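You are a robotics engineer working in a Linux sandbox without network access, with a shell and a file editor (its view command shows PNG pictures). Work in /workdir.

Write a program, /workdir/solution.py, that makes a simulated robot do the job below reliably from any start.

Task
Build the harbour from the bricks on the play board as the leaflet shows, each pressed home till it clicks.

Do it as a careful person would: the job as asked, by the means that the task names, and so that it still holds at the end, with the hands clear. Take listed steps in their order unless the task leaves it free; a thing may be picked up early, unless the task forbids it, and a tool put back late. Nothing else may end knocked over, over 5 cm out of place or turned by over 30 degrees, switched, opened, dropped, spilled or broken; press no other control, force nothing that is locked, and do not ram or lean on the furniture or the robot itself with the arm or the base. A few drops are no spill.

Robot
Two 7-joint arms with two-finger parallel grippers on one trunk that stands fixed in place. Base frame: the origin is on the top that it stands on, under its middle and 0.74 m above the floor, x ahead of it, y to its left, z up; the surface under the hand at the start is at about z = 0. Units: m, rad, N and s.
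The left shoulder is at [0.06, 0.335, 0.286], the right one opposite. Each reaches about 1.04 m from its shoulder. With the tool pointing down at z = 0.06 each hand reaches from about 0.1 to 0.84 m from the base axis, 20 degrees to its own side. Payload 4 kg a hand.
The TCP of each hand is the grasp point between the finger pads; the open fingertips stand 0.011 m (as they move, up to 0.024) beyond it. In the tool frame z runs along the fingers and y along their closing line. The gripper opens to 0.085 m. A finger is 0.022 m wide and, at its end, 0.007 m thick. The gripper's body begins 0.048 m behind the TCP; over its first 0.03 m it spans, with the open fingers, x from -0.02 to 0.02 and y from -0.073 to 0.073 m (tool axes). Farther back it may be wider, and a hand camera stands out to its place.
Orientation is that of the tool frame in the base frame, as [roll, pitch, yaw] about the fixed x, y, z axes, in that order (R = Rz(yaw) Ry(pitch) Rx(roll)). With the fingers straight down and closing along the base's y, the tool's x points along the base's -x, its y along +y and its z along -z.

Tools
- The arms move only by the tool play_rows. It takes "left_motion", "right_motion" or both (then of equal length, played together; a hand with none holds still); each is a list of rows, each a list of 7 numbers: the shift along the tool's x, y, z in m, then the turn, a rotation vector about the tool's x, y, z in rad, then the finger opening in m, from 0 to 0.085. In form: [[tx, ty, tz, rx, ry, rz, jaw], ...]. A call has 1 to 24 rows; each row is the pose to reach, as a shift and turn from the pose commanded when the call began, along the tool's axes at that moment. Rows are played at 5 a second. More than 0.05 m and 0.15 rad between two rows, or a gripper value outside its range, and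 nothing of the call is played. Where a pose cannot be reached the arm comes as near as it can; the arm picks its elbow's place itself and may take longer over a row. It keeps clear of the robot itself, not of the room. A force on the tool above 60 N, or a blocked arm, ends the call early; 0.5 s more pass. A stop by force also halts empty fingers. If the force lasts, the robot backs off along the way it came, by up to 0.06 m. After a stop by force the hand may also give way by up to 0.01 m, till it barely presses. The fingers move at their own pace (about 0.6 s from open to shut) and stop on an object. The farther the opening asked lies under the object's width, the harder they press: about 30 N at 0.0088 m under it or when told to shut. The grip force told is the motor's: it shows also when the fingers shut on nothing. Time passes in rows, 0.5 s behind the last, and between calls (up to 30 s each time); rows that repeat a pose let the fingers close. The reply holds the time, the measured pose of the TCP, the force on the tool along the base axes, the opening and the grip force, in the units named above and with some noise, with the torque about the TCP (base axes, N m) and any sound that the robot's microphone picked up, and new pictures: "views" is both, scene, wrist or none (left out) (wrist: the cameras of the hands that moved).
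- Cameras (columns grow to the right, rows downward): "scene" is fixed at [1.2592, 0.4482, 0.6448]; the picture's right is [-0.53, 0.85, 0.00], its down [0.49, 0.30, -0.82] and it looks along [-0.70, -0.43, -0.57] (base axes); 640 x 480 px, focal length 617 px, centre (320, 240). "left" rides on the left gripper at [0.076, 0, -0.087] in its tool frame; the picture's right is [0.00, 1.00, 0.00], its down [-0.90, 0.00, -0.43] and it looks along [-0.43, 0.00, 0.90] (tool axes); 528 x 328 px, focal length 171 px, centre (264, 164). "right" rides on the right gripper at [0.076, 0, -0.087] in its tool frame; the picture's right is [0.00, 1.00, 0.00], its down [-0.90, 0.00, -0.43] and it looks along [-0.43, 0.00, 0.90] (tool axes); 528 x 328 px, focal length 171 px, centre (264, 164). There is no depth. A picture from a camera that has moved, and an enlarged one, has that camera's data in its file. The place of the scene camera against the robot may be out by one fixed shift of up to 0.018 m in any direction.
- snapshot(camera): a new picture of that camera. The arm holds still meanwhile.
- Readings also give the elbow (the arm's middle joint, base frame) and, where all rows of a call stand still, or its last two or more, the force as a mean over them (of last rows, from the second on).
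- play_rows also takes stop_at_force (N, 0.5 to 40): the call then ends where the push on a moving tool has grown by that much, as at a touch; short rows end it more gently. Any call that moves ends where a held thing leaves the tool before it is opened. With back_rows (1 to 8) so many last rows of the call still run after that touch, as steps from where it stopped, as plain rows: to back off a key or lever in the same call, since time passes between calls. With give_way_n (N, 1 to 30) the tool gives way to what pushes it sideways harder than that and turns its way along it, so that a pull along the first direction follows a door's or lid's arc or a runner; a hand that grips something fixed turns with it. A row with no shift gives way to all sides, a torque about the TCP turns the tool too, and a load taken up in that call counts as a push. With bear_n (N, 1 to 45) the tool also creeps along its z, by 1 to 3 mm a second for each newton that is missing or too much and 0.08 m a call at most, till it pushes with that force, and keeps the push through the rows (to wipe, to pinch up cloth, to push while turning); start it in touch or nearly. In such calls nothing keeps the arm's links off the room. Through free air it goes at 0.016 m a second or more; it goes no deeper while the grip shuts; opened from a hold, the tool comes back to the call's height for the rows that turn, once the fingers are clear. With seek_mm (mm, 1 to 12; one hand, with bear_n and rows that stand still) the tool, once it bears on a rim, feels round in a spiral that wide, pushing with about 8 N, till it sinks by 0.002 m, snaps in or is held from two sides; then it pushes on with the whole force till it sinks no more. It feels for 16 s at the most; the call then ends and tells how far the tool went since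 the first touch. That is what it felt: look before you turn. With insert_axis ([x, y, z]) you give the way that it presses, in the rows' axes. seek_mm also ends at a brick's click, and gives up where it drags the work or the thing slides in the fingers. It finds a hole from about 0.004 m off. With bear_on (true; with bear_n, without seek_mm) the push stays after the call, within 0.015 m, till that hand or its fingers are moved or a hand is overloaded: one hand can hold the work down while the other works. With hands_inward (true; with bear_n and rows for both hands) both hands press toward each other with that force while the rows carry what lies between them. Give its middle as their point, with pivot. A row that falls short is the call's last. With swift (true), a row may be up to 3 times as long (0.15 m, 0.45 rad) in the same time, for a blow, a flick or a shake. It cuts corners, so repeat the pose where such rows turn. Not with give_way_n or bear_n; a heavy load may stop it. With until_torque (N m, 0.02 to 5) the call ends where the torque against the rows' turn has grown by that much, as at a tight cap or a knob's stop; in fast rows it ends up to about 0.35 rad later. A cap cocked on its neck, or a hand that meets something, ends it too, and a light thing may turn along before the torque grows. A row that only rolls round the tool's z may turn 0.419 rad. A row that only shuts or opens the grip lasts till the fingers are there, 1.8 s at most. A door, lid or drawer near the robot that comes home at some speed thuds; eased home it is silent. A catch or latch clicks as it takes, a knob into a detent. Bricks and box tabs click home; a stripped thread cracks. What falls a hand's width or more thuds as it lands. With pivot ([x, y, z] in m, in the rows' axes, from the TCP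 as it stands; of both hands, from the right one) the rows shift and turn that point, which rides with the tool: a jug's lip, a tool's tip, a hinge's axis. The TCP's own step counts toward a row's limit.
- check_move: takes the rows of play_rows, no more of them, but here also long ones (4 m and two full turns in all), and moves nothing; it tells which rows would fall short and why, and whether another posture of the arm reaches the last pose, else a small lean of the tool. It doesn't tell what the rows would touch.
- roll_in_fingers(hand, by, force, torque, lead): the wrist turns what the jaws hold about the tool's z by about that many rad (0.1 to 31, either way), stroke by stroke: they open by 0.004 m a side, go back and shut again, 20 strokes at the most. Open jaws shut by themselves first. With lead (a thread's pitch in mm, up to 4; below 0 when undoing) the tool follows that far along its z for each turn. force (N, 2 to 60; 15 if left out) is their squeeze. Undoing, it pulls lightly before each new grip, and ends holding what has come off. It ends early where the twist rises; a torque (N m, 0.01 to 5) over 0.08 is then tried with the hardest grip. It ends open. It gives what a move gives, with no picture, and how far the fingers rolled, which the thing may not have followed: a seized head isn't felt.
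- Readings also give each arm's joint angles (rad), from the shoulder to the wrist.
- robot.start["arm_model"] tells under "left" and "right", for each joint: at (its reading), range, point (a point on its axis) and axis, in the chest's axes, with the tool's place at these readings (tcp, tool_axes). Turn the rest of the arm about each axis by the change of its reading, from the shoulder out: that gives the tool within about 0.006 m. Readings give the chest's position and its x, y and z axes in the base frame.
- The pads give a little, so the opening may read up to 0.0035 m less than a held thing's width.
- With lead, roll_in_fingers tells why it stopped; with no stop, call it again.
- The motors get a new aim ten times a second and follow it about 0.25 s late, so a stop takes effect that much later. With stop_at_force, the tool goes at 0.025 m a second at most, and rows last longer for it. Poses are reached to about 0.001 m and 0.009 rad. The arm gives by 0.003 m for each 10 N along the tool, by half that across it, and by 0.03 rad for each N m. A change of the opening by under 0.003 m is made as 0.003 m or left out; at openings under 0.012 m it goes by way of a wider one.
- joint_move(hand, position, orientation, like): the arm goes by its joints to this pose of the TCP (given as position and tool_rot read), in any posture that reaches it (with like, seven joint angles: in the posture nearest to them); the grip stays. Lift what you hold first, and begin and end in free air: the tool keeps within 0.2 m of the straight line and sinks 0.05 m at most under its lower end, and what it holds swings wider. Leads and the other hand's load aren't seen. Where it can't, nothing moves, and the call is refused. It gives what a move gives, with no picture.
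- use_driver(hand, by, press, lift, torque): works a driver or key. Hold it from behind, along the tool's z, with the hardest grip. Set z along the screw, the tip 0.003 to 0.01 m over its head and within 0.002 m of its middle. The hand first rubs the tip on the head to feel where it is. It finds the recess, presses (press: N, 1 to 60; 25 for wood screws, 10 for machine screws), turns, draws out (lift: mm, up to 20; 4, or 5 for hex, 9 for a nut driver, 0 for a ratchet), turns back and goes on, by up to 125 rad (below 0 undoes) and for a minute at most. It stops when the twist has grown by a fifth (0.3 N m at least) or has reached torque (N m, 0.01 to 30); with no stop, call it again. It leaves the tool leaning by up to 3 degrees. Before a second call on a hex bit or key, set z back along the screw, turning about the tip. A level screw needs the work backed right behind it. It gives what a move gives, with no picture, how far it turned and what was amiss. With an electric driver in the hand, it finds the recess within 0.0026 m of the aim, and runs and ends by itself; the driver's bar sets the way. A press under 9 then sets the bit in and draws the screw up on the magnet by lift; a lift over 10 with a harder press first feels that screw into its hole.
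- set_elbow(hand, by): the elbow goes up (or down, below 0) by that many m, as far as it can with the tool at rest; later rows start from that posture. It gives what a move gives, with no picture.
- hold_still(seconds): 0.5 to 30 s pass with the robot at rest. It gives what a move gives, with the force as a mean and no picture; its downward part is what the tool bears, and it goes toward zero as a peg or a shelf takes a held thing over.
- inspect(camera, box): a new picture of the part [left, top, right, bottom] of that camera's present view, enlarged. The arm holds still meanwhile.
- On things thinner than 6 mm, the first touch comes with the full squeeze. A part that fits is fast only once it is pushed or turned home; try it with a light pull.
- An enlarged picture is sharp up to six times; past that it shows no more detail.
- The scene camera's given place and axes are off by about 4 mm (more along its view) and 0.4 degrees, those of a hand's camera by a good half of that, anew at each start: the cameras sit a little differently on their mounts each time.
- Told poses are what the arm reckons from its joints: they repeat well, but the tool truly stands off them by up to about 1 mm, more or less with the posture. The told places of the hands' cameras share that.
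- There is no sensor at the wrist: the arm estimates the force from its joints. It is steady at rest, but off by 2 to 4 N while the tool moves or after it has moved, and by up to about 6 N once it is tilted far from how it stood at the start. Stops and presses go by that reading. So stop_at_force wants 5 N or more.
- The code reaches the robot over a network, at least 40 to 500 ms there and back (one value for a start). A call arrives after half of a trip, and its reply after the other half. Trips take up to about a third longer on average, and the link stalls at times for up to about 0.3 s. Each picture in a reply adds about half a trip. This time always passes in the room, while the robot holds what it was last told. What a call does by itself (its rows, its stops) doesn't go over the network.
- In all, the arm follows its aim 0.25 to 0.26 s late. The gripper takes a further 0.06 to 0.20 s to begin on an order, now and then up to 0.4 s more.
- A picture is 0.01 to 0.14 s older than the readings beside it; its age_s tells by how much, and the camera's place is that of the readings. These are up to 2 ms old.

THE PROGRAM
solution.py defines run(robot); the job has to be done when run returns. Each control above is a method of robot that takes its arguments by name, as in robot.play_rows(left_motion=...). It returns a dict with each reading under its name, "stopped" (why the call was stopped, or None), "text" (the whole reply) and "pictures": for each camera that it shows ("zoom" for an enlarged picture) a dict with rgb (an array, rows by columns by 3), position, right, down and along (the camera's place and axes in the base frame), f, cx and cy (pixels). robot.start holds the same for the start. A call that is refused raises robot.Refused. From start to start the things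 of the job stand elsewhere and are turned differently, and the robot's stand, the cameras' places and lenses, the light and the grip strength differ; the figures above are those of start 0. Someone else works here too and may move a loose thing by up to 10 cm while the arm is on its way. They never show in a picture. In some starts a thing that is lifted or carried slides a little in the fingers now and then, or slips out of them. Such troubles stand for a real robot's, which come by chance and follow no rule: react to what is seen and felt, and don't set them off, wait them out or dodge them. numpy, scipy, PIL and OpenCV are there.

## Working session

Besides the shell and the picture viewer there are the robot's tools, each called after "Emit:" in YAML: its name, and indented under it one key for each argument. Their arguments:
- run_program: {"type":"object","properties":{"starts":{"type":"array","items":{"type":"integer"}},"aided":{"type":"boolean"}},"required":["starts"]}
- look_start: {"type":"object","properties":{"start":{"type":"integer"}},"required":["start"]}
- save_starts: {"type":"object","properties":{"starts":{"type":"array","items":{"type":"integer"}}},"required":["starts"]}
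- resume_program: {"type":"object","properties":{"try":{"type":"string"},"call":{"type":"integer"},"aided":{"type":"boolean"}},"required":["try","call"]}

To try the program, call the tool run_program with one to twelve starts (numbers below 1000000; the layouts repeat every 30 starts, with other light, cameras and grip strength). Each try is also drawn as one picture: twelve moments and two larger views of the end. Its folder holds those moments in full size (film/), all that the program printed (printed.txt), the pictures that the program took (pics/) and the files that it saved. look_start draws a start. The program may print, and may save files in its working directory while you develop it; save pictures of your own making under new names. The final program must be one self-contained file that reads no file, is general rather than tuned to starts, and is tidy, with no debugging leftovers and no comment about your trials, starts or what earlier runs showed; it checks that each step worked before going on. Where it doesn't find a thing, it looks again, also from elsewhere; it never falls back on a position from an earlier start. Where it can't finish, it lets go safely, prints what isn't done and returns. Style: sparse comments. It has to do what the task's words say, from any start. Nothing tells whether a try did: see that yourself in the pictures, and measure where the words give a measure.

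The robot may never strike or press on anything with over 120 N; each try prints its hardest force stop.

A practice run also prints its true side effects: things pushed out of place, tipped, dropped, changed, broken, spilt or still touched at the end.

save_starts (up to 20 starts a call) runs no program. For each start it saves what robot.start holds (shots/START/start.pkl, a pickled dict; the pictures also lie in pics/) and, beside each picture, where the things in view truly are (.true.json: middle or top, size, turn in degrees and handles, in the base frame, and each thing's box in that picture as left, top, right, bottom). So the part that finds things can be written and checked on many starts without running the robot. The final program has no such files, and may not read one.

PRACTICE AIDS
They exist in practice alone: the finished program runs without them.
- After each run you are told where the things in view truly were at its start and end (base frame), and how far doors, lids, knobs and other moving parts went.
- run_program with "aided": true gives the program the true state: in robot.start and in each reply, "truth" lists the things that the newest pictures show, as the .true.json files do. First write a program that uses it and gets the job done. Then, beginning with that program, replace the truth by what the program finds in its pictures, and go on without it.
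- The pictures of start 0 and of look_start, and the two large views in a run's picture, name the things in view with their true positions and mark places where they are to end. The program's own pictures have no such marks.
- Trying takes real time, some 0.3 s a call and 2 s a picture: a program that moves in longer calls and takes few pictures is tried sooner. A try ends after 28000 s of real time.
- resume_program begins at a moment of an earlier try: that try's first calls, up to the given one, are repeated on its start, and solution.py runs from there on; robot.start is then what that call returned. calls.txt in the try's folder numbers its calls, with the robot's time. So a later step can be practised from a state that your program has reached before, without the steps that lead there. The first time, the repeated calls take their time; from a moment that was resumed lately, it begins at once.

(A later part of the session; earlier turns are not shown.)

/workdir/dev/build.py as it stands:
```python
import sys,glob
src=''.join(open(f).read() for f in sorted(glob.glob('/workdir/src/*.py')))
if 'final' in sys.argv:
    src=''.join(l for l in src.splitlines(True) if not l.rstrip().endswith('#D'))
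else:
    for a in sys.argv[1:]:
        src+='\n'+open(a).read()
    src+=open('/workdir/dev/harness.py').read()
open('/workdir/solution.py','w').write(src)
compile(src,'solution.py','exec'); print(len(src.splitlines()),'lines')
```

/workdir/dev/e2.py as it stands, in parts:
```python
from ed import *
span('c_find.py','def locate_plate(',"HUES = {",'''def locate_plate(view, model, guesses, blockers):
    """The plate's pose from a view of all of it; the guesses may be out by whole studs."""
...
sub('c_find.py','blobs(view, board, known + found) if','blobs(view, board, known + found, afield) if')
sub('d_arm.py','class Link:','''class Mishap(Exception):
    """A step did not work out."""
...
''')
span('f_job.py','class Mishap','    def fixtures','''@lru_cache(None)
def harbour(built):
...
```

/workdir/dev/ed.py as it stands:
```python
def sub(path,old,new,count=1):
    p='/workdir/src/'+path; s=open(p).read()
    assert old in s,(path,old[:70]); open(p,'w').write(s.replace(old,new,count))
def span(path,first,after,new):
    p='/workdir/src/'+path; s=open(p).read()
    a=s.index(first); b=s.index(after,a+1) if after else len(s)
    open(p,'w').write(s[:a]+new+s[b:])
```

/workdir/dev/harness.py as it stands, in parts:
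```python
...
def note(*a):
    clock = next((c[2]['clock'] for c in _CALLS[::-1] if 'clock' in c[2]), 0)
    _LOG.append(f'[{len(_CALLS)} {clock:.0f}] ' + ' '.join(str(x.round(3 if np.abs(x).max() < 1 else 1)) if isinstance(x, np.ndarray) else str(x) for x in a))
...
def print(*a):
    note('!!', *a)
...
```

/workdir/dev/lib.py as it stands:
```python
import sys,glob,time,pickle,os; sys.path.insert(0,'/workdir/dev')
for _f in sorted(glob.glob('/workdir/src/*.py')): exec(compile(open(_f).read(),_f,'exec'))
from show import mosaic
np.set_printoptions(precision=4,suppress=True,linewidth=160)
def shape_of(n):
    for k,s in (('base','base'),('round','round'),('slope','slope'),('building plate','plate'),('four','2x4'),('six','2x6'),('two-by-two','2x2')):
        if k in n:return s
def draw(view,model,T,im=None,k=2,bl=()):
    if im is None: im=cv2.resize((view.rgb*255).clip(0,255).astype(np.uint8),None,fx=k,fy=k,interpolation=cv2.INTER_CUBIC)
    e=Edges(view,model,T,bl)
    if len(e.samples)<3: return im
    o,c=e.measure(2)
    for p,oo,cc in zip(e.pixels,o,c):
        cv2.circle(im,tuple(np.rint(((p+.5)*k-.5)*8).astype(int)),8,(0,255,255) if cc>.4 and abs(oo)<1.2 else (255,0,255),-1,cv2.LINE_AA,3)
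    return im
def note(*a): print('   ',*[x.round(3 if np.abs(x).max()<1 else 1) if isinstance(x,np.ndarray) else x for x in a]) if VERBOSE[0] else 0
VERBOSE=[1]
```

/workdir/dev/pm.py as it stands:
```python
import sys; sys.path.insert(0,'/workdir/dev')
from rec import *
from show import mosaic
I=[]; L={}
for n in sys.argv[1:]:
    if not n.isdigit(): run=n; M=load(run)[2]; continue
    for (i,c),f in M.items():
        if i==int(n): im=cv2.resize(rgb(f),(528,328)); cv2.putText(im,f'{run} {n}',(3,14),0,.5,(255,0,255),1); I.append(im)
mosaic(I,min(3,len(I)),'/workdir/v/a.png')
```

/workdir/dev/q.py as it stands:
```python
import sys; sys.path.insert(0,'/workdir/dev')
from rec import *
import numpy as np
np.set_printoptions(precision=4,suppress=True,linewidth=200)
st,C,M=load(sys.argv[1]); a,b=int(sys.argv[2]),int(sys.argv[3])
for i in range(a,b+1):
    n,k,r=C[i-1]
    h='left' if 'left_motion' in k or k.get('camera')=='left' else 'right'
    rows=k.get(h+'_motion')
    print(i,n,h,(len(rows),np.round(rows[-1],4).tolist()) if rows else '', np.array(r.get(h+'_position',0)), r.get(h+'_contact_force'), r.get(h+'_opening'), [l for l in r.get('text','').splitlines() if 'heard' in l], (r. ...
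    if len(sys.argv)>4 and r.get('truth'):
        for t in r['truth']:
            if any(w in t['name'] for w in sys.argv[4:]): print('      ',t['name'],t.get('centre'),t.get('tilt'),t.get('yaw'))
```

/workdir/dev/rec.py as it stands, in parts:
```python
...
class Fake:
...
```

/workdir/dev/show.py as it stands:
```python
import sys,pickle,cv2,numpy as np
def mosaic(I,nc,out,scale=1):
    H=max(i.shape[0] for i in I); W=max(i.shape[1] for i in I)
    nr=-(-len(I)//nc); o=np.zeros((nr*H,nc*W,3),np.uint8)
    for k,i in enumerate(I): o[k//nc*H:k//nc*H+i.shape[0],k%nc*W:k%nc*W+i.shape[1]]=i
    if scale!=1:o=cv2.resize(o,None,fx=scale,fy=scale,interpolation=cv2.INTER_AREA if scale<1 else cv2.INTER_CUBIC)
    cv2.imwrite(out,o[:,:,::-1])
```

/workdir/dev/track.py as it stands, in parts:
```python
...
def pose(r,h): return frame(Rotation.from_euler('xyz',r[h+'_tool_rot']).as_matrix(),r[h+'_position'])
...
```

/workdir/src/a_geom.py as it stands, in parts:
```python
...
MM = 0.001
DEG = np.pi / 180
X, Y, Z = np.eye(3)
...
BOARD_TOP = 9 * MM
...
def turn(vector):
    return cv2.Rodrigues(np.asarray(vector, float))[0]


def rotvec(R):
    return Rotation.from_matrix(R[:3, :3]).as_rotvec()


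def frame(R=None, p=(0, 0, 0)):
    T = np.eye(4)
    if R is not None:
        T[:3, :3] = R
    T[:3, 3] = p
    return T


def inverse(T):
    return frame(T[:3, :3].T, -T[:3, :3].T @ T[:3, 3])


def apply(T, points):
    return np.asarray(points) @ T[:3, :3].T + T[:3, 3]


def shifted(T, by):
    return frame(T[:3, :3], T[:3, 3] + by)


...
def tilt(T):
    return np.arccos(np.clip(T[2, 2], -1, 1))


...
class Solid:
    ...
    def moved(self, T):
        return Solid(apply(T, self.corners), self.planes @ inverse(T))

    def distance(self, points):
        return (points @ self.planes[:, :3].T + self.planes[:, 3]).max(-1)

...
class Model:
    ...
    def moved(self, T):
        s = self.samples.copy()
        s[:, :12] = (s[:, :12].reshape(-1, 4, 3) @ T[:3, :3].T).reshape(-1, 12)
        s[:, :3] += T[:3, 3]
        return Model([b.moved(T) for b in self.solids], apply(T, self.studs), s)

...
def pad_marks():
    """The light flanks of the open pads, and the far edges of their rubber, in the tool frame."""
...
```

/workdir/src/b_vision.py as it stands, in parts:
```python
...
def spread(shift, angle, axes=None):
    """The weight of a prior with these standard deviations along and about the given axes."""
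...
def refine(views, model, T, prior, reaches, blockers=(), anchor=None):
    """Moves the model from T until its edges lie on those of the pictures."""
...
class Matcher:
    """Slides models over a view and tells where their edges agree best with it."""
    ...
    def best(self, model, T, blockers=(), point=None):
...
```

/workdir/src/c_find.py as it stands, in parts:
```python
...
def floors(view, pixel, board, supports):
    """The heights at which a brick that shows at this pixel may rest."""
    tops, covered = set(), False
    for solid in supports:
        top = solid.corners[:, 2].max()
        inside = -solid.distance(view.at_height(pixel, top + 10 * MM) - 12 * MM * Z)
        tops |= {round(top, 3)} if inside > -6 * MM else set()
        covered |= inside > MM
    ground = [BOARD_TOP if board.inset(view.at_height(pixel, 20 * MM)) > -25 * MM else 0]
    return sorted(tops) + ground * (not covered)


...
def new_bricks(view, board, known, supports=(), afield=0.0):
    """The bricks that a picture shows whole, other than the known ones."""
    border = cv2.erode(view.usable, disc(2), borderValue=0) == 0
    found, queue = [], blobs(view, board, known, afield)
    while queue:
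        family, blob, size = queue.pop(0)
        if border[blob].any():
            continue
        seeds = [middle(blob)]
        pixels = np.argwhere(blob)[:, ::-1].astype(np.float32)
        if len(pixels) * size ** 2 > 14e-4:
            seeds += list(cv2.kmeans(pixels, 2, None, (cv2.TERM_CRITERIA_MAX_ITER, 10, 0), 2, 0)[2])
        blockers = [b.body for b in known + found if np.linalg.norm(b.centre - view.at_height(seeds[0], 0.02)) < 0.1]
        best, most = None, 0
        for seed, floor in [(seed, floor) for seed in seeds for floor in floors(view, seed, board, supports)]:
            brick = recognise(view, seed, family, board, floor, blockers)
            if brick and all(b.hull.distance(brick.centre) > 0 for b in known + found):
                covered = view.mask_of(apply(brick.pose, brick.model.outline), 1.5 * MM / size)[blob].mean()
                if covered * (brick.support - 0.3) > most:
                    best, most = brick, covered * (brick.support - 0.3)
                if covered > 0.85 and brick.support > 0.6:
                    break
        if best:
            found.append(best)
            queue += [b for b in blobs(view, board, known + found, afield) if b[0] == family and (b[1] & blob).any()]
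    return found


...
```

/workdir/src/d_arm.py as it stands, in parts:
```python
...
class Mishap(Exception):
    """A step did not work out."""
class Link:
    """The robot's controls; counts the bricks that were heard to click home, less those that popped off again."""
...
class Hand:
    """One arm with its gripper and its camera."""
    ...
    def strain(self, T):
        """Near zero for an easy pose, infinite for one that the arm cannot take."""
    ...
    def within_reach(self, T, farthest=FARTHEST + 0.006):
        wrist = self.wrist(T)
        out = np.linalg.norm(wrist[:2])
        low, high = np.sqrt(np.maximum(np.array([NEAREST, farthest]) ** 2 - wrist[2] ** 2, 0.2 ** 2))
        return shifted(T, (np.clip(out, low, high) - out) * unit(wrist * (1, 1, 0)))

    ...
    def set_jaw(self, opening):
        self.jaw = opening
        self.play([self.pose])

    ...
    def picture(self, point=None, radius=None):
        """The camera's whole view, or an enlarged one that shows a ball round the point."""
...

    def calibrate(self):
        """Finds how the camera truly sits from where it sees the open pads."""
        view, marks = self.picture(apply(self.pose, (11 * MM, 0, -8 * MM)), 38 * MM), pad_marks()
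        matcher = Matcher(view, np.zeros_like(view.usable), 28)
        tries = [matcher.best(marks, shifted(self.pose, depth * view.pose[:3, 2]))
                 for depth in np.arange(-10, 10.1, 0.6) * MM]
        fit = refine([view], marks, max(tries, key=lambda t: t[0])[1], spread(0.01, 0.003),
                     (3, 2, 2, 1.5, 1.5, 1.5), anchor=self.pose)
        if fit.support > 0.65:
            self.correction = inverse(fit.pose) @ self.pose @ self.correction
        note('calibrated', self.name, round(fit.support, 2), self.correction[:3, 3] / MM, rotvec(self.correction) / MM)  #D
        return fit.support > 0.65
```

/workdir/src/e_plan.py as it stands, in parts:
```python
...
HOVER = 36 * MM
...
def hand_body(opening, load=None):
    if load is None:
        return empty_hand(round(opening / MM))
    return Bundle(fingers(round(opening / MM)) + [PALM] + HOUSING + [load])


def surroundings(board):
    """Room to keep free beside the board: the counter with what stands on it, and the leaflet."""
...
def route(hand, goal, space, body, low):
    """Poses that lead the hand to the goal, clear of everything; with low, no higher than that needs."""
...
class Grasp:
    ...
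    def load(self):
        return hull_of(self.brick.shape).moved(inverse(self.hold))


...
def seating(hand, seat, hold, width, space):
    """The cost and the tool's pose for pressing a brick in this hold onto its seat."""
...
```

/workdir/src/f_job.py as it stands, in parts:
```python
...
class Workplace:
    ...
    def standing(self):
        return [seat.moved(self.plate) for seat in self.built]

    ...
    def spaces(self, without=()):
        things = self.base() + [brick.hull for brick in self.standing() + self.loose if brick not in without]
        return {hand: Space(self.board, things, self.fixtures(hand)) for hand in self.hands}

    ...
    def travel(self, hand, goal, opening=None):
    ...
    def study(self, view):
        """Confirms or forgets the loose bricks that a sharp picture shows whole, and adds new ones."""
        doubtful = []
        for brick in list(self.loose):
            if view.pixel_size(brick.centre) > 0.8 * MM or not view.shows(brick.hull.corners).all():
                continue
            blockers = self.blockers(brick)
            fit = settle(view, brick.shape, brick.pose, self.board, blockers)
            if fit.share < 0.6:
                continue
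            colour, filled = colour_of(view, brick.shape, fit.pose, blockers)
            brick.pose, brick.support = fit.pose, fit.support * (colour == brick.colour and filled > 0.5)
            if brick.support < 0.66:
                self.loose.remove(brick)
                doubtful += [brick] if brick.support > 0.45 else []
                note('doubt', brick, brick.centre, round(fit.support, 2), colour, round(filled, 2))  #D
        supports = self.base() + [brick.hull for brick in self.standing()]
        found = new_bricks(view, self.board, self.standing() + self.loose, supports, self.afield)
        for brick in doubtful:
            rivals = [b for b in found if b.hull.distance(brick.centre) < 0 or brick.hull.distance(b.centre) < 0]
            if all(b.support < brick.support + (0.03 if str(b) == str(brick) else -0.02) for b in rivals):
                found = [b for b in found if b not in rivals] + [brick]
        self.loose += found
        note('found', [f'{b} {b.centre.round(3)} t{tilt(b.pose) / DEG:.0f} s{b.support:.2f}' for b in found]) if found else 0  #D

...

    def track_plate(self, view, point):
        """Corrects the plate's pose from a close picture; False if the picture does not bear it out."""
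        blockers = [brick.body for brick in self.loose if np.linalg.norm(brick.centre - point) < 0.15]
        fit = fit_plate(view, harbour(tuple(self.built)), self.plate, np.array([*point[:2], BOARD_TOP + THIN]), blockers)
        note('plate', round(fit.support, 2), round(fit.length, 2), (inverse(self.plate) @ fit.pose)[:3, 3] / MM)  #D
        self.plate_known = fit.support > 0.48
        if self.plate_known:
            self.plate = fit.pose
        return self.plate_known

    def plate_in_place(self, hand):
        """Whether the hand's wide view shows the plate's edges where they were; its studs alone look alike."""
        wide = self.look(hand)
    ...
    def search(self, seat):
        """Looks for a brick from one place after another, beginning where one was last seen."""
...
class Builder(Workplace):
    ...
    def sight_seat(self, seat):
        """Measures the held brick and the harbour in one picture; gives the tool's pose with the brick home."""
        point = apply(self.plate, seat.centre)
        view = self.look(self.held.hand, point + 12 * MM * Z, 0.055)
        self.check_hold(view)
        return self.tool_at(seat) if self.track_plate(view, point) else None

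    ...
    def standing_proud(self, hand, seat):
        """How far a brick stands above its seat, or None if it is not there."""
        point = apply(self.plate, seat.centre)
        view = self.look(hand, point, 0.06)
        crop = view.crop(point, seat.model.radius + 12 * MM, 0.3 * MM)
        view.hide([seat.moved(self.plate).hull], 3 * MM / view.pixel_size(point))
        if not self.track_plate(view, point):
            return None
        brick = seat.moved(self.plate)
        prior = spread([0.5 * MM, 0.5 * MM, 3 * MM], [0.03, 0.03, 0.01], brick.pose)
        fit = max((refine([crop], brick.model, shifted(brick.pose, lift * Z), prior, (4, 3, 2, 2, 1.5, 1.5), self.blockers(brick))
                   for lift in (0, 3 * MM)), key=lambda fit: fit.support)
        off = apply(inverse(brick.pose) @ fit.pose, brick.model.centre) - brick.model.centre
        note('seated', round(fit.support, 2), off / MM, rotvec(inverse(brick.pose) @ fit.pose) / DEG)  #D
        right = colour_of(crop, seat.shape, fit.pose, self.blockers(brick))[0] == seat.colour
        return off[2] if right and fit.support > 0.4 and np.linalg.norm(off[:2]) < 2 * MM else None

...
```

```bash
cd /workdir && export OMP_NUM_THREADS=1; python3 dev/q.py 013_start10 444 475 "building plate" | cut -c1-170 | awk 'NR%1==0' | grep -v "^4[0-9][0-9] play_rows.*$^" | head -64; python3 dev/pm.py 013_start10 445 449 457 459 467 471 922 940 970
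```

```text
444 play_rows right (2, [0.0084, -0.0, 0.0427, 0.0136, 0.0039, -0.0022, 0.0455]) [ 0.7358 -0.1529  0.0757] [0.4, 0.2, -0.2] 0.0452 [] 
       red two-by-two building plate [0.727, -0.147, 0.012] 22 104.0
445 inspect right  0 None None [] 
       red two-by-two building plate [0.727, -0.147, 0.012] 22 104.0
446 play_rows right (9, [-0.0004, -0.0007, 0.0403, -0.0069, -0.023, 0.0017, 0.0455]) [ 0.7315 -0.1488  0.0358] [2.2, -0.9, -0.4] 0.0452 [] 
       red two-by-two building plate [0.727, -0.147, 0.012] 22 104.0
447 play_rows right (1, [0.0, 0.0, 0.0, 0.0, 0.0, 0.0, 0.0]) [ 0.7317 -0.1489  0.0358] [2.6, -0.8, -0.3] 0.0316 [] 
       red two-by-two building plate [0.727, -0.147, 0.012] 21 105.0
448 play_rows right (3, [-0.0033, -0.0019, -0.0347, 0.0, 0.0, 0.0, 0.0]) [ 0.7313 -0.1497  0.0702] [1.1, -0.4, 0.5] 0.0316 [] 
       red two-by-two building plate [0.727, -0.148, 0.046] 21 105.0
449 inspect right  0 None None [] 
       red two-by-two building plate [0.727, -0.148, 0.047] 21 105.0
450 play_rows right (8, [-0.1025, -0.0242, -0.0043, -0.0159, 0.2976, -0.7961, 0.0]) [ 0.6276 -0.1523  0.0861] [1.3, 0.3, 1.2] 0.0316 [] 
       red two-by-two building plate [0.629, -0.148, 0.063] 0 150.0
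451 inspect right  0 None None [] 
       red two-by-two building plate [0.629, -0.148, 0.063] 0 150.0
452 play_rows right (5, [-0.0112, -0.0005, 0.041, 0.0008, 0.0042, 0.0032, 0.0]) [ 0.6267 -0.1523  0.043 ] [2.3, 0.5, 2.6] 0.0316 [] 
       red two-by-two building plate [0.628, -0.148, 0.019] 0 150.0
453 play_rows right (4, [-0.0018, 0.0003, 0.0078, 0.0008, 0.0042, 0.0032, 0.0]) [ 0.6283 -0.1523  0.038 ] [0.1, 0.0, 4.6] 0.0316 [] 
       red two-by-two building plate [0.63, -0.148, 0.014] 0 150.0
454 play_rows right (1, [0.0, 0.0, 0.0, 0.0, 0.0, 0.0, 0.0416]) [ 0.6269 -0.1518  0.0345] [1.5, -0.3, -0.7] 0.0416 [] 
       red two-by-two building plate [0.63, -0.148, 0.014] 0 150.0
455 play_rows right (4, [-0.0, -0.0, -0.045, 0.0, 0.0, 0.0, 0.0416]) [ 0.6209 -0.1631  0.0793] [0.6, -0.4, 1.4] 0.0416 [] 
       red two-by-two building plate [0.63, -0.148, 0.014] 0 150.0
456 play_rows right (2, [0.0286, 0.0004, -0.0333, 0.0004, -0.277, -0.0207, 0.0455]) [ 0.6312 -0.1473  0.1184] [0.5, 0.2, -0.4] 0.0456 [] 
       red two-by-two building plate [0.63, -0.148, 0.014] 0 150.0
457 inspect right  0 None None [] 
       red two-by-two building plate [0.63, -0.148, 0.014] 0 150.0
458 play_rows right (1, [0.0021, 0.0009, 0.0411, 0.0024, -0.0046, 0.0122, 0.0455]) [ 0.6335 -0.1458  0.0783] [-0.1, 0.1, 0.9] 0.0456 [] 
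       red two-by-two building plate [0.63, -0.148, 0.014] 0 150.0
459 inspect right  0 None None [] 
       red two-by-two building plate [0.63, -0.148, 0.014] 0 150.0
460 play_rows right (9, [-0.0004, 0.0, 0.0406, -0.0016, 0.0128, -0.0014, 0.0455]) [ 0.6326 -0.1463  0.0365] [0.9, 0.4, 1.5] 0.0456 [] 
       red two-by-two building plate [0.63, -0.148, 0.014] 0 150.0
461 play_rows right (1, [0.0, 0.0, 0.0, 0.0, 0.0, 0.0, 0.0]) [ 0.6336 -0.146   0.04  ] [-0.3, -0.4, 3.8] 0.0252 [] 
       red two-by-two building plate [0.632, -0.148, 0.014] 0 149.0
462 play_rows right (1, [0.0, 0.0, 0.0, 0.0, 0.0, 0.0, 0.0]) [ 0.6337 -0.146   0.04  ] [-0.5, -1.0, 4.2] 0.0252 [] 
       red two-by-two building plate [0.632, -0.148, 0.014] 0 149.0
463 play_rows right (1, [0.0, 0.0, 0.0, 0.0, 0.0, 0.0, 0.0372]) [ 0.6335 -0.1461  0.0399] [-1.0, -0.9, 0.1] 0.038 [] 
       red two-by-two building plate [0.632, -0.148, 0.014] 0 149.0
464 play_rows right (5, [0.0002, 0.0, -0.05, 0.0, 0.0, 0.0, 0.0372]) [ 0.6323 -0.1467  0.0875] [1.3, -0.4, 0.0] 0.0376 [] 
       red two-by-two building plate [0.632, -0.148, 0.014] 0 149.0
465 play_rows right (8, [0.0021, 0.0009, -0.1525, -0.0014, -0.0049, 0.7287, 0.085]) [ 0.6341 -0.1452  0.2395] [1.8, -1.2, -0.4] 0.0853 [] 
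       red two-by-two building plate [0.632, -0.148, 0.014] 0 149.0
466 inspect right  0 None None [] 
       red two-by-two building plate [0.632, -0.148, 0.014] 0 149.0
467 inspect right  0 None None [] 
       red two-by-two building plate [0.632, -0.148, 0.014] 0 149.0
468 play_rows right (6, [0.001, 0.0034, 0.117, -0.0034, -0.0036, -0.7231, 0.0455]) [ 0.6358 -0.1489  0.1222] [1.2, -0.8, 1.3] 0.046 [] 
       red two-by-two building plate [0.632, -0.148, 0.014] 0 149.0
469 inspect right  0 None None [] 
       red two-by-two building plate [0.632, -0.148, 0.014] 0 149.0
470 play_rows right (2, [0.0016, -0.0023, 0.0449, 0.0017, 0.0029, 0.0009, 0.0455]) [ 0.6346 -0.1459  0.0775] [1.4, -0.2, 0.9] 0.046 [] 
       red two-by-two building plate [0.632, -0.148, 0.014] 0 149.0
471 inspect right  0 None None [] 
       red two-by-two building plate [0.632, -0.148, 0.014] 0 149.0
472 play_rows right (9, [-0.0004, 0.0004, 0.0398, 0.0015, 0.0046, -0.003, 0.0455]) [ 0.6346 -0.1471  0.0375] [0.5, 1.2, 1.3] 0.046 [] 
       red two-by-two building plate [0.632, -0.148, 0.014] 0 149.0
473 play_rows right (1, [0.0, 0.0, 0.0, 0.0, 0.0, 0.0, 0.0]) [ 0.6354 -0.1469  0.0399] [-0.1, -1.9, 4.9] 0.0252 [] 
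       red two-by-two building plate [0.634, -0.149, 0.014] 0 149.0
474 play_rows right (1, [0.0, 0.0, 0.0, 0.0, 0.0, 0.0, 0.0]) [ 0.6354 -0.1469  0.0399] [0.6, -1.7, 4.3] 0.0252 [] 
       red two-by-two building plate [0.634, -0.149, 0.014] 0 149.0
475 play_rows right (1, [0.0, 0.0, 0.0, 0.0, 0.0, 0.0, 0.0372]) [ 0.6343 -0.1473  0.0375] [0.8, -1.5, 0.3] 0.0376 [] 
       red two-by-two building plate [0.636, -0.15, 0.014] 0 149.0
```

View /workdir/v/a.png

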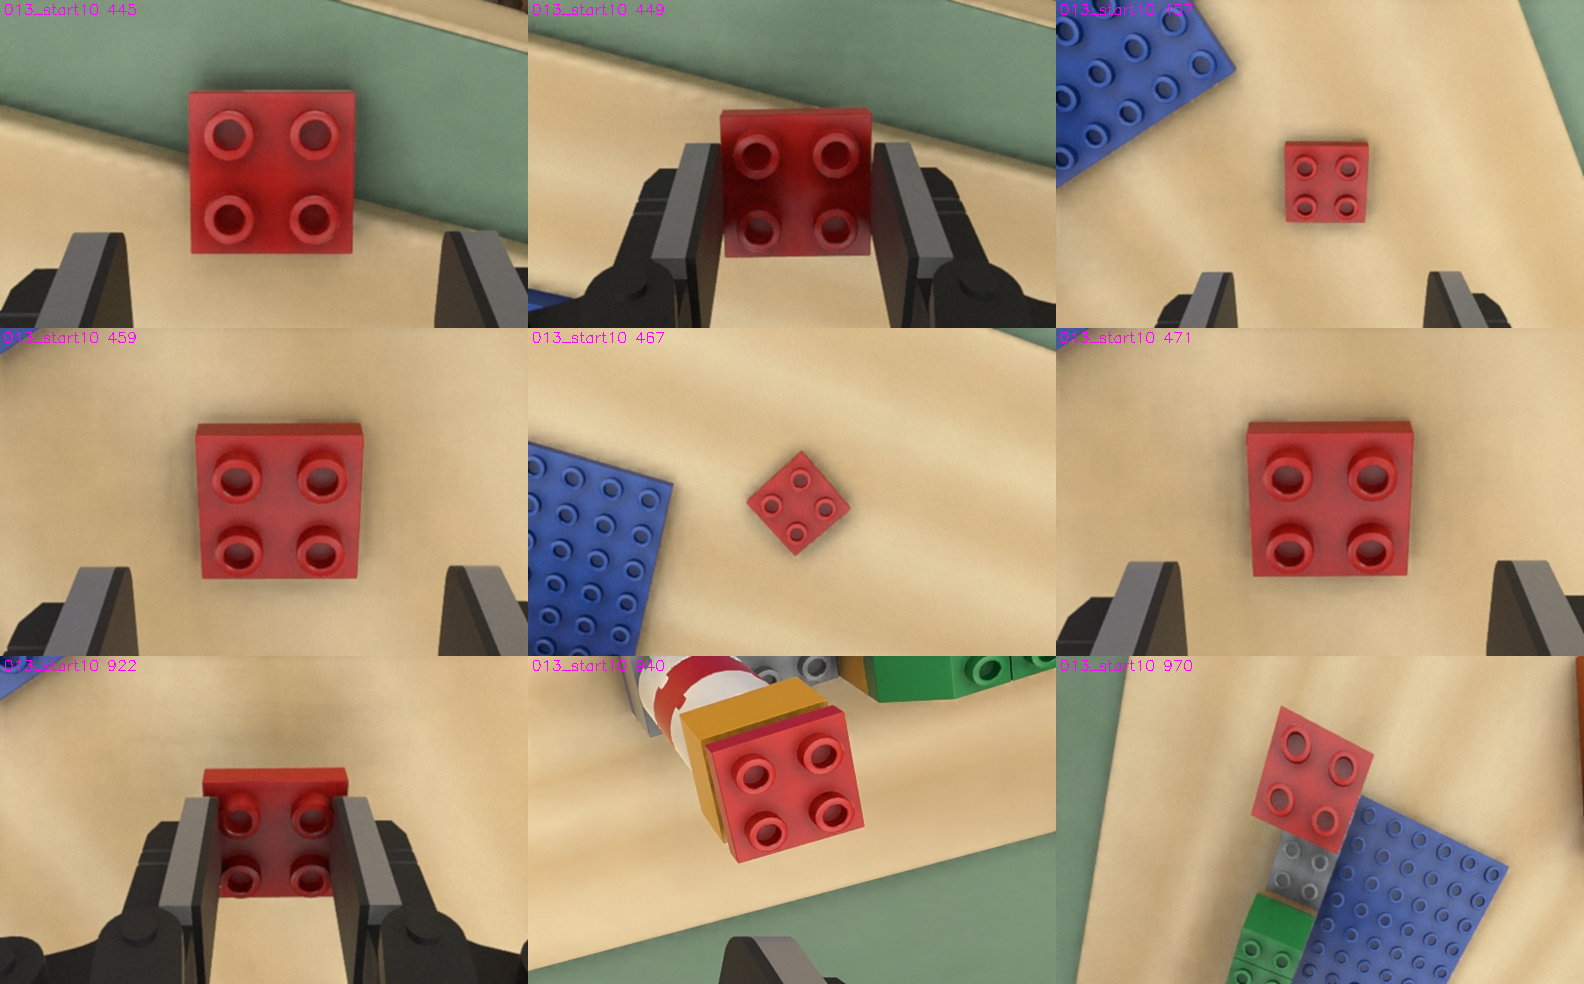

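```bash
cd /workdir && cat > dev/zres.py <<'E'
import sys,re,glob,pickle,numpy as np
for run in sorted(sum((glob.glob(f'runs/{a}_start*') for a in sys.argv[1:]),[])):
    st,C=pickle.load(open(run+'/calls.pkl','rb')); Z={'left':[],'right':[]}; cal={}
    for l in open(run+'/log.txt'):
        m=re.match(r'\[(\d+) \d+\] (\w+) (.*)',l)
        if not m: continue
        i=int(m[1])
        if m[2]=='calibrated': cal[m[3].split()[0]]=' '.join(m[3].split()[1:])
        if m[2]=='plate':
            v=np.array(re.search(r'\[(.*)\]',m[3])[1].split(),float)
            if float(m[3].split()[0])>.65: Z[C[i-1][1]['camera']].append(v[2])
    print(run[5:],' | '.join(f'{h[0]} {cal[h]} dz {np.median(np.abs(Z[h])) if Z[h] else 0:.1f} max {max(np.abs(Z[h]),default=0):.1f}' for h in Z))
E
python3 dev/zres.py 013; grep -n "plate 0\." runs/013_start10/log.txt | head -20 | cut -c1-80
```

```text
013_start0 l 0.89 [ 1.6 -3.7 -3.3] [-0.7 0. 1.3] dz 0.2 max 0.8 | r 0.88 [-1. 1.1 1.2] [ 0.062 -0.069 0.016] dz 0.2 max 1.2
013_start10 l 0.95 [-2.1 -2.5 -0.8] [-0.529 0. 0.918] dz 0.2 max 4.4 | r 0.66 [-3.4 -1.8 0.5] [-1.4 -0. 2.1] dz 0.3 max 4.0
013_start13 l 0.93 [-0.5 1.3 2.7] [ 0.9 -0. -1.3] dz 0.1 max 0.6 | r 0.86 [-2.6 -0.5 0.5] [ 0.7 -0.1 -1. ] dz 0.2 max 1.2
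013_start14 l 0.95 [-2.1 -1.4 1.2] [ 0.315 -0.092 -0.47 ] dz 0.3 max 1.1 | r 0.88 [ 1.3 3.3 -1.2] [ 1.2 0.1 -2.1] dz 0.2 max 0.9
013_start15 l 0.96 [ 2.1 -2.1 -1. ] [ 1.5 0. -2.1] dz 0.1 max 1.2 | r 0.8 [ 3.6 -0. -2.4] [-0.587 0.033 0.852] dz 0.2 max 0.8
013_start16 l 0.87 [-1.6 -2.2 -2.6] [-0.763 -0.084 0.933] dz 0.2 max 0.9 | r 0.89 [0.3 1.5 0.8] [ 0.148 -0.043 -0.117] dz 0.2 max 0.7
013_start17 l 0.88 [ 0.2 -0.9 -2.3] [ 0.7 -0. -1. ] dz 0.1 max 1.2 | r 0.9 [-0.4 0.2 -3.1] [ 0.9 -0.1 -1.4] dz 0.3 max 1.2
013_start26 l 0.94 [ 1.4 -1.5 1.5] [ 0.041 -0.027 -0.088] dz 0.3 max 1.0 | r 0.93 [-0.4 0.2 -1.9] [-0.7 -0.1 1. ] dz 0.3 max 5.1
013_start3 l 0.94 [ 1.7 -0.5 2.1] [-0.7 -0. 1.1] dz 0.2 max 0.8 | r 0.89 [-2.7 -0.4 2.7] [-0.7 -0.1 1. ] dz 0.2 max 1.1
013_start6 l 0.88 [-0.925 -0.577 -0.091] [ 0.182 -0.076 -0.062] dz 0.2 max 0.7 | r 0.83 [ 2. -0.2 -2.4] [ 0.742 0.011 -0.874] dz 0.0 max 0.0
013_start7 l 0.96 [-1.8 -1. -1.3] [-0.262 -0.072 0.47 ] dz 0.6 max 2.2 | r 0.91 [-1.1 -2.1 -1.2] [-1.5 -0.1 2.4] dz 0.4 max 1.7
013_start9 l 0.94 [-0.1 1.5 -0.9] [-0.9 -0. 1.3] dz 0.1 max 1.1 | r 0.96 [-0.1 0.2 -2. ] [ 0.402 -0.07 -0.637] dz 0.2 max 1.1
29:[53 68] plate 0.88 0.73 [ 1.7 -1.8  3.1]
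31:[55 70] plate 0.89 0.63 [ 0.101 -0.134  0.12 ]
37:[64 80] plate 0.87 0.86 [-0.598  0.286  0.004]
47:[76 97] plate 0.89 1.09 [-1.5  2.2 -3.7]
49:[78 100] plate 0.9 0.83 [-0.603 -0.006  0.115]
56:[88 110] plate 0.89 1.21 [-0.548  0.173  0.087]
72:[112 140] plate 0.89 0.93 [ 0.367 -0.3   -0.019]
74:[114 142] plate 0.91 0.8 [-0.365  0.216 -0.302]
80:[123 152] plate 0.87 1.03 [-0.002  0.024  0.162]
89:[135 168] plate 0.89 0.87 [ 1.6 -2.1  3.7]
91:[137 171] plate 0.88 0.81 [ 0.068  0.319 -0.204]
97:[146 180] plate 0.85 0.98 [ 0.049  0.719 -0.218]
106:[157 191] plate 0.86 1.08 [-0.36  -0.135  0.333]
108:[159 194] plate 0.88 0.74 [-0.051  0.114  0.187]
113:[167 202] plate 0.87 1.26 [-0.148 -0.03  -0.2  ]
122:[179 218] plate 0.89 1.27 [-2.1  2.1 -3.7]
124:[181 221] plate 0.87 1.03 [-0.417 -0.072  0.376]
128:[188 228] plate 0.88 1.4 [ 0.277  0.144 -0.15 ]
157:[241 306] plate 0.85 1.0 [ 1.9 -2.2  3.6]
159:[243 309] plate 0.85 0.87 [ 0.042 -0.023 -0.325]
```

```bash
cd /workdir && export OMP_NUM_THREADS=1; cat > dev/t_cal.py <<'E'
from lib import *
from rec import *
I=[]
for run in sorted(sum((glob.glob(f'runs/{a}') for a in sys.argv[1:]),[])):
    F=Fake(run); link=Link(F); VERBOSE[0]=0; out=[]
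    for name in ('left','right'):
        h=Hand(link,name)
        view, marks = h.picture(apply(h.pose, (11 * MM, 0, -8 * MM)), 38 * MM), pad_marks()
        matcher = Matcher(view, np.zeros_like(view.usable), 28)
        D=np.arange(-10, 10.1, 0.6)
        tries = [matcher.best(marks, shifted(h.pose, depth*MM * view.pose[:3, 2])) for depth in D]
        fits=[refine([view], marks, t[1], spread(0.01, 0.003),(3, 2, 2, 1.5, 1.5, 1.5), anchor=h.pose) for t in tries]
        k=np.argmax([t[0] for t in tries]); j=np.argmax([f.support for f in fits])
        c=lambda f:((inverse(f.pose)@h.pose)[:3,3]/MM).round(1)
        out.append(f'{name[0]} {fits[k].support:.2f} {c(fits[k])} best {fits[j].support:.2f} {c(fits[j])}')
        if fits[k].support<.8: I+=[draw(view,marks,fits[k].pose,k=1),draw(view,marks,fits[j].pose,k=1)]
    print(run[5:],*out)
if I: mosaic(I[:6],2,'v/a.png')
E
python3 dev/t_cal.py '013_start*' '012_start*'
```

```text
012_start1 l 0.91 [0.6 1.9 0.9] best 0.91 [0.6 1.9 0.9] r 0.71 [ 0.1  0.6 -0.1] best 0.71 [ 0.1  0.6 -0.1]
012_start11 l 0.93 [-2.3  2.6  1.2] best 0.93 [-2.3  2.6  1.2] r 0.91 [ 2.7 -0.9 -3. ] best 0.92 [ 2.7 -0.9 -3. ]
012_start12 l 0.92 [ 1.2 -1.8  1.5] best 0.94 [ 1.1 -1.9  1.7] r 0.93 [1.8 0.1 0.8] best 0.93 [1.8 0.1 0.8]
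012_start16 l 0.88 [-1.6 -2.2 -2.6] best 0.88 [-1.6 -2.2 -2.6] r 0.89 [0.3 1.5 0.8] best 0.89 [0.3 1.5 0.8]
012_start2 l 0.94 [-1.3 -1.4  2.5] best 0.94 [-1.3 -1.4  2.5] r 0.89 [-1.5 -2.7 -1.1] best 0.89 [-1.5 -2.7 -1.1]
012_start20 l 0.73 [0.4 1.3 3.2] best 0.76 [0.4 1.3 3.3] r 0.93 [0.9 1.1 2.1] best 0.93 [0.9 1.1 2.1]
012_start24 l 0.97 [-1.7  0.3  3.7] best 0.97 [-1.7  0.3  3.7] r 0.85 [ 1.  -0.  -2.5] best 0.85 [ 1.  -0.  -2.5]
012_start27 l 0.94 [-1.9  3.   0.3] best 0.94 [-1.9  3.   0.3] r 0.90 [-1.2 -0.9  2. ] best 0.90 [-1.2 -1.   2. ]
012_start3 l 0.94 [ 1.7 -0.5  2.1] best 0.94 [ 1.7 -0.5  2.1] r 0.89 [-2.7 -0.4  2.7] best 0.89 [-2.7 -0.4  2.8]
012_start4 l 0.86 [ 5.4 -1.1 -3.3] best 0.86 [ 5.4 -1.1 -3.3] r 0.93 [ 0.4  1.8 -0.6] best 0.93 [ 0.4  1.8 -0.6]
012_start5 l 0.84 [-3.  -0.  -0.2] best 0.85 [-3.  -0.  -0.2] r 0.90 [-0.2 -0.5  0.7] best 0.90 [-0.2 -0.5  0.7]
012_start8 l 0.90 [3.4 1.5 0.4] best 0.90 [3.4 1.5 0.4] r 0.87 [ 2.6 -0.1 -3.3] best 0.87 [ 2.6 -0.1 -3.3]
013_start0 l 0.89 [ 1.6 -3.7 -3.3] best 0.89 [ 1.6 -3.7 -3.3] r 0.88 [-1.   1.1  1.2] best 0.88 [-1.   1.1  1.2]
013_start10 l 0.95 [-2.1 -2.5 -0.8] best 0.95 [-2.1 -2.5 -0.8] r 0.60 [-3.3 -1.7  0.6] best 0.89 [-5.7 -2.9  4.3]
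013_start13 l 0.93 [-0.5  1.3  2.7] best 0.93 [-0.5  1.3  2.7] r 0.86 [-2.6 -0.5  0.5] best 0.86 [-2.6 -0.5  0.5]
013_start14 l 0.95 [-2.1 -1.4  1.2] best 0.95 [-2.1 -1.4  1.2] r 0.88 [ 1.3  3.3 -1.2] best 0.88 [ 1.3  3.3 -1.2]
013_start15 l 0.96 [ 2.1 -2.1 -1. ] best 0.96 [ 2.1 -2.1 -1. ] r 0.80 [ 3.6 -0.  -2.4] best 0.88 [ 3.6  0.  -2.7]
013_start16 l 0.87 [-1.6 -2.2 -2.6] best 0.87 [-1.6 -2.2 -2.6] r 0.89 [0.3 1.5 0.8] best 0.89 [0.3 1.5 0.8]
013_start17 l 0.88 [ 0.2 -0.9 -2.3] best 0.89 [ 0.2 -1.  -2.3] r 0.90 [-0.4  0.2 -3.1] best 0.90 [-0.4  0.2 -3.1]
013_start26 l 0.94 [ 1.4 -1.5  1.5] best 0.94 [ 1.4 -1.5  1.6] r 0.93 [-0.4  0.2 -1.9] best 0.93 [-0.4  0.2 -1.9]
013_start3 l 0.94 [ 1.7 -0.5  2.1] best 0.94 [ 1.7 -0.5  2.1] r 0.89 [-2.7 -0.4  2.7] best 0.89 [-2.7 -0.4  2.7]
013_start6 l 0.88 [-0.9 -0.6 -0.1] best 0.88 [-0.9 -0.6 -0.1] r 0.83 [ 2.  -0.2 -2.4] best 0.87 [ 2.  -0.2 -1.4]
013_start7 l 0.96 [-1.8 -1.  -1.3] best 0.96 [-1.8 -1.  -1.3] r 0.91 [-1.1 -2.1 -1.2] best 0.91 [-1.1 -2.1 -1.2]
013_start9 l 0.94 [-0.1  1.5 -0.9] best 0.94 [-0.1  1.5 -0.9] r 0.96 [-0.1  0.2 -2. ] best 0.96 [-0.1  0.2 -2. ]
```

View /workdir/v/a.png

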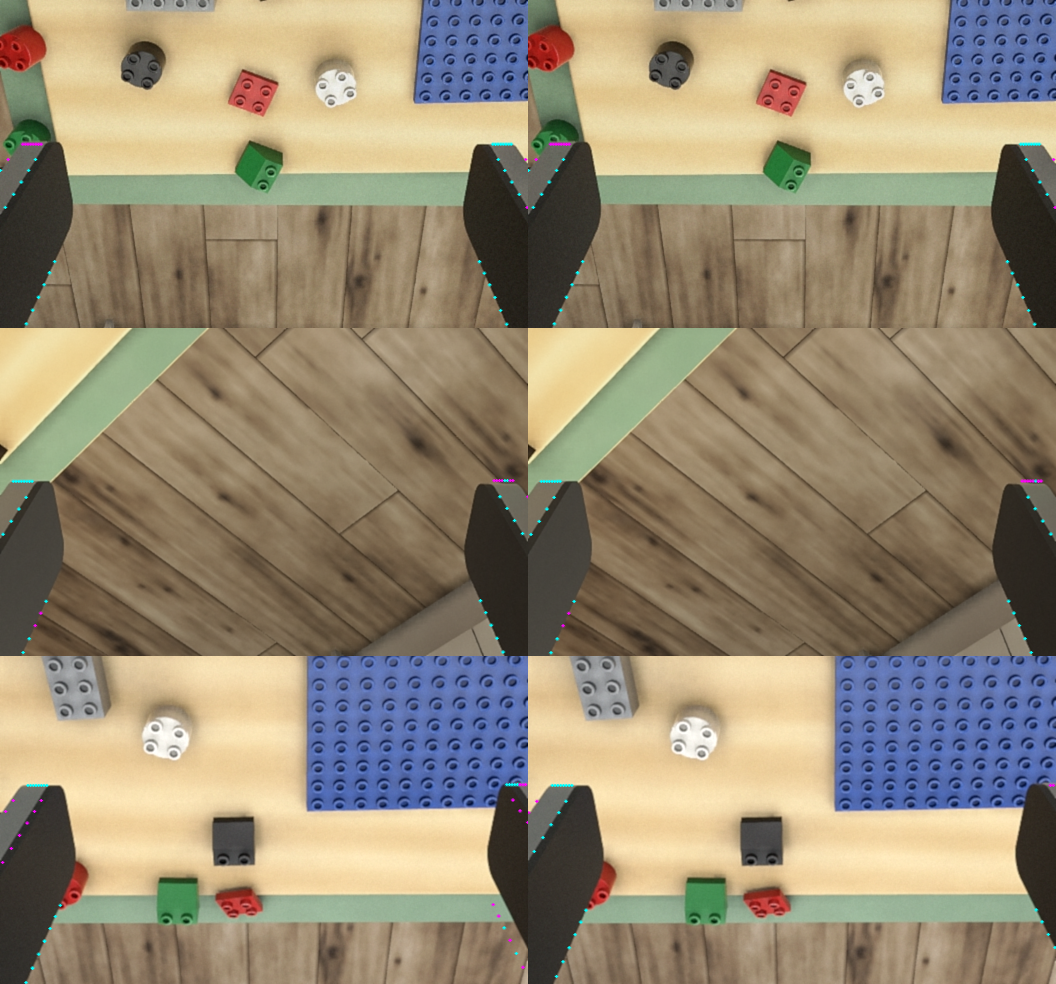

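```bash
cd /workdir && for p in "was not lifted" "stopped on its way" ; do grep -B5 -A2 "$p" runs/013_start10/log.txt | cut -c1-200; echo; done; grep -B17 "does not go" runs/013_start10/log.txt | cut -c1-150;  echo; grep -B36 "does not go" runs/013_start14/log.txt | cut -c1-130
```

```text
[88 110] plan left grey 2x4 [0.673 0.309 0.018] cost 1.4 lean 5 hold 0 [ 0.   0.  31.3]
[92 114] close grey 2x4 0.89 1.0 [0.149 0.066 0.   ] t0
[93 117] at grasp [-0.036  0.39  -0.736] [0.6 0.4 1.4]
[94 118] gripped 31.6 31.5 [0.8 0.4 1.5]
[95 119] stopped left stopped in row 3 (left hand): the held thing left the tool; the commanded pose is now the measured one [0.3 0.  0.1]
[95 119] !! the grey 2x4 was not lifted; trying again
[101 125] found ['grey 2x4 [0.672 0.308 0.019] t0 s0.88']
[101 125] plan left grey 2x4 [0.672 0.308 0.019] cost 1.4 lean 0 hold 0 [ 0.   0.  31.3]

[361 448] close black slope 0.91 1.0 [ 0.039 -0.077  0.   ] t0
[362 450] at grasp [ 0.48  -0.074  0.464] [-0.6 -1.5  1.6]
[363 452] gripped 31.6 31.5 [-0.5 -1.3  1.8]
[365 453] held 0.87 [ 0.486 -0.027 -0.474] [-0.329  0.034 -0.067]
[366 455] stopped left stopped in row 5 (left hand): the held thing left the tool; the commanded pose is now the measured one [-0.5  0.3  2.4]
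[366 455] !! the left hand was stopped on its way; trying again
[372 461] found ['black slope [0.675 0.344 0.019] t0 s0.89']
[372 461] plan left black slope [0.675 0.344 0.019] cost 1.1 lean 0 hold 0 [ 0.   0.  29.1]

[1112 1625] press [ 0.2 -0.7  1.4] [-0.2  0.6  6. ] [-0.094  0.327] 0
[1113 1626] press [ 0.7 -0.6  1.3] [ 0.2  0.5 13.1] [-0.053  0.074] 0
[1114 1627] press [ 0.6 -0.5  1.3] [ 1.3  0.  19. ] [0.019 0.267] 0
[1115 1628] press [ 0.8 -0.6  1.1] [ 1.4  1.2 27. ] [0.038 0.634] 0
[1116 1629] press [ 2.  -0.9 -1.3] [ 4.2  0.9 29.2] [0.137 0.495] 1
[1120 1633] plate 0.87 1.36 [1.1 1.1 0.2]
[1120 1633] seated 0.93 [-0.005 -0.035 -0.11 ] [ 0.156 -0.057  0.024]
[1120 1633] === built 16 orange 2x6 16
[1120 1633] plan right green round [ 0.508 -0.403  0.013] cost 1.2 lean 0 hold 0 [ 0.   0.  31.3]
[1125 1641] close green round 0.86 1.0 [ 0.013 -0.141  0.347] t0
[1126 1643] at grasp [-0.45   0.892  0.277] [ 1.  -0.5  0.2]
[1127 1644] gripped 31.6 31.4 [ 0.8 -0.5  1.7]
[1129 1645] held 0.86 [-0.2 -0.9 -1.1] [ 0.144 -0.045  0.149]
[1132 1651] held 0.83 [ 0.216 -0.09   0.394] [-0.155 -0.003  0.103]
[1132 1651] plate 0.88 1.05 [-1.1 -3.1  3.7]
[1134 1654] held 0.81 [0.091 0.035 0.065] [ 0.084 -0.152 -0.113]
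[1134 1654] plate 0.43 0.94 [-0.2  2.8 -2.9]
[1134 1654] !! the green round does not go onto its seat; trying again

[395 649] === built 14 yellow 2x2 14
[395 649] plan right red plate [ 0.499 -0.37   0.012] cost 1.2 lean 0 hold 0 [ 0.   0.  25.2]
[400 658] close red plate 0.88 1.0 [ 0.057 -0.213  0.   ] t0
[401 662] at grasp [ 0.437 -0.392 -0.136] [ 0.2 -0.2  1. ]
[402 663] gripped 31.7 31.5 [ 0.2 -0.3  0.8]
[404 665] held 0.81 [-0.7 -0.1 -1.6] [ 0.399 -0.482  0.192]
[407 670] held 0.83 [-0.167  0.023 -0.265] [ 0.47   0.492 -0.171]
[407 670] plate 0.76 2.25 [-1.   0.2  0.2]
[409 674] held 0.81 [0.304 0.005 0.309] [-0.01  -0.017 -0.13 ]
[409 674] plate 0.75 2.09 [ 0.17   0.918 -0.833]
[410 675] poised [-0.137 -0.42  -0.266] [-0.118 -0.016 -0.071]
[411 677] press [0.5 0.5 2.4] [-0.3  0.   9.2] [-0.135  0.43 ] 0
[412 679] press [ 0.363  0.38  -0.166] [-0.4  1.1 12.5] [-0.135  0.43 ] 1
[416 683] plate 0.76 2.36 [-0.959 -0.949  0.873]
[416 683] seated 0.89 [-0.189 -0.039 -0.342] [ 0.094 -0.92   0.067]
[416 683] === built 15 red plate 15
[416 683] plan left orange 2x6 [0.66  0.238 0.019] cost 1.7 lean 0 hold 0 [ 0.   0.  31.3]
[421 693] close orange 2x6 0.89 1.0 [0.034 0.03  0.   ] t0
[422 696] at grasp [ 0.558 -0.038  0.064] [-0.8  0.4  1.4]
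[423 699] gripped 31.7 31.5 [-0.4  0.9  1.2]
[425 700] held 0.89 [-0.8  0.1 -1.5] [ 0.346  0.3   -0.039]
[428 704] held 0.87 [ 0.023 -0.04   0.088] [-0.174  0.003  0.049]
[428 704] plate 0.85 0.86 [ 2.1  0.1 -0.6]
[430 708] held 0.88 [0.081 0.034 0.093] [ 0.05  -0.054 -0.023]
[430 708] plate 0.84 0.72 [-0.215  0.072  0.403]
[431 710] poised [ 0.006  0.181 -0.169] [0.155 0.204 0.127]
[432 712] press [ 0.4 -1.   4.2] [-3.3  0.4 11. ] [0.013 0.091] 0
[433 713] press [ 0.6 -1.2  4. ] [-1.6 -0.3 18.9] [-0.112  0.472] 0
[434 714] press [ 0.6 -1.1  3.9] [-2.7 -0.2 26.4] [-0.311  0.528] 0
[435 716] press [ 0.7 -1.3 -0.2] [-1.7 -1.2 29.2] [-0.073  0.907] 0
[436 717] press [ 0.4 -1.3 -5.4] [ 0.7 -3.4 26.9] [-0.4  1. ] 0
[438 719] held 0.9 [0.  0.  9.5] [ 0.482 -0.983 -0.049]
[438 719] plate 0.82 0.73 [ 2.9 -2.  -0.1]
[438 719] no click [-0.5 -1.   4.5]
[440 722] held 0.88 [-0.084  0.001 -0.077] [-0.008  0.033 -0.006]
[440 722] plate 0.84 0.61 [-0.289 -0.079  0.389]
[440 722] !! the orange 2x6 does not go onto its seat; trying again
```

```bash
cd /workdir/dev && python3 - <<'E'
from ed import *
span('d_arm.py',"    def calibrate(self):",None,'''    def calibrate(self):
        """Finds how the camera truly sits from where it sees the open pads; False if they are not seen clearly."""
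        view, marks = self.picture(apply(self.pose, (11 * MM, 0, -8 * MM)), 50 * MM), pad_marks()
        matcher = Matcher(view, np.zeros_like(view.usable), 28)
        tries = [matcher.best(marks, shifted(self.pose, depth * view.pose[:3, 2]))[1]
                 for depth in np.arange(-12, 12.1, 0.8) * MM]
        fit = max((refine([view], marks, T, spread(0.01, 0.003), (3, 2, 2, 1.5, 1.5, 1.5), anchor=self.pose)
                   for T in tries), key=lambda f: f.evidence)
        if fit.support > 0.6:
            self.correction = inverse(fit.pose) @ self.pose @ self.correction
        note('calibrated', self.name, round(fit.support, 2), self.correction[:3, 3] / MM, rotvec(self.correction) / MM)  #D
        return fit.support > 0.75

    def trim(self, too_high):
        """Corrects the camera's place along its view, where it shows a known height wrongly."""
        excess = too_high - np.clip(too_high, -MM, MM)
        self.correction = shifted(self.correction, 0.4 * excess * self.mount[:3, 2])
''')
sub('f_job.py',"def track_plate(self, view, point):","def track_plate(self, hand, view, point):")
sub('f_job.py',"""            self.plate = fit.pose
        return self.plate_known
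""","""            self.plate = fit.pose
        if fit.support > 0.75:
            hand.trim(fit.pose[2, 3] - BOARD_TOP)
        return self.plate_known
""")
sub('f_job.py',"self.track_plate(view, point) else None","self.track_plate(self.held.hand, view, point) else None")
sub('f_job.py',"if not self.track_plate(view, point):","if not self.track_plate(hand, view, point):")
sub('f_job.py',"""        found = new_bricks(view, self.board, self.standing() + self.loose, supports, self.afield)
""","""        found = new_bricks(view, self.board, self.standing() + self.loose, supports, self.afield)
        # The leaflet's pictures look like bricks.
        found = [b for b in found if all(solid.distance(b.centre) > 0 for solid in surroundings(self.board))]
""")
sub('c_find.py',"return sorted(tops) + ground * (not covered)","return sorted(tops, reverse=True) + ground * (not covered)")
sub('c_find.py',"""                if covered * (brick.support - 0.3) > most:
                    best, most = brick, covered * (brick.support - 0.3)
                if covered > 0.85 and brick.support > 0.6:
""","""                upright = tilt(brick.pose) < 45 * DEG
                score = covered * (brick.support - 0.3) * (1 if upright else 0.75)
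                if score > most:
                    best, most = brick, score
                if covered > 0.85 and brick.support > 0.6 and upright:
""")
E
cat > drop.py <<'E'

# ---- experiment: let bricks fall on their way
_rng = np.random.default_rng(int(__import__('time').time() * 1000) % 2 ** 31)
_done = set()
_place = Builder.place
def _dropping(self, seat):
    grasp = self.held; hand = grasp.hand
    T = seating(hand, seat.moved(self.plate), grasp.hold, grasp.width, self.spaces()[hand])[1]
    if seat not in _done and T is not None:
        _done.add(seat)
        if _rng.random() < SHARE:
            goal = shifted(T, HOVER * Z)
            rows = route(hand, goal, self.spaces()[hand], hand_body(hand.opening, grasp.load), True)
            P = rows[min(len(rows) - 1, int(len(rows) * _rng.uniform(0.3, 1.25)))]
            a = _rng.uniform(0, 7)
            Q = shifted(P, _rng.uniform(0.015, 0.05) * Z) @ frame(turn(_rng.uniform(-.45, .8) * Y))
            P = Q if hand.strain(Q) < 3 else shifted(P, _rng.uniform(0, 0.05) * Z)
            self.travel(hand, hand.within_reach(P))
            hand.set_jaw(hand.opening + 0.005); hand.set_jaw(0.0)
            note('DROPPED', seat, hand.pose[:3, 3], hand.opening)
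            self.plate_known &= not self.held.secure
            raise Mishap('dropped on purpose')
    return _place(self, seat)
Builder.place = _dropping
SHARE = 0.5
E
cd .. && python3 dev/build.py dev/drop.py
```

```text
2177 lines
```

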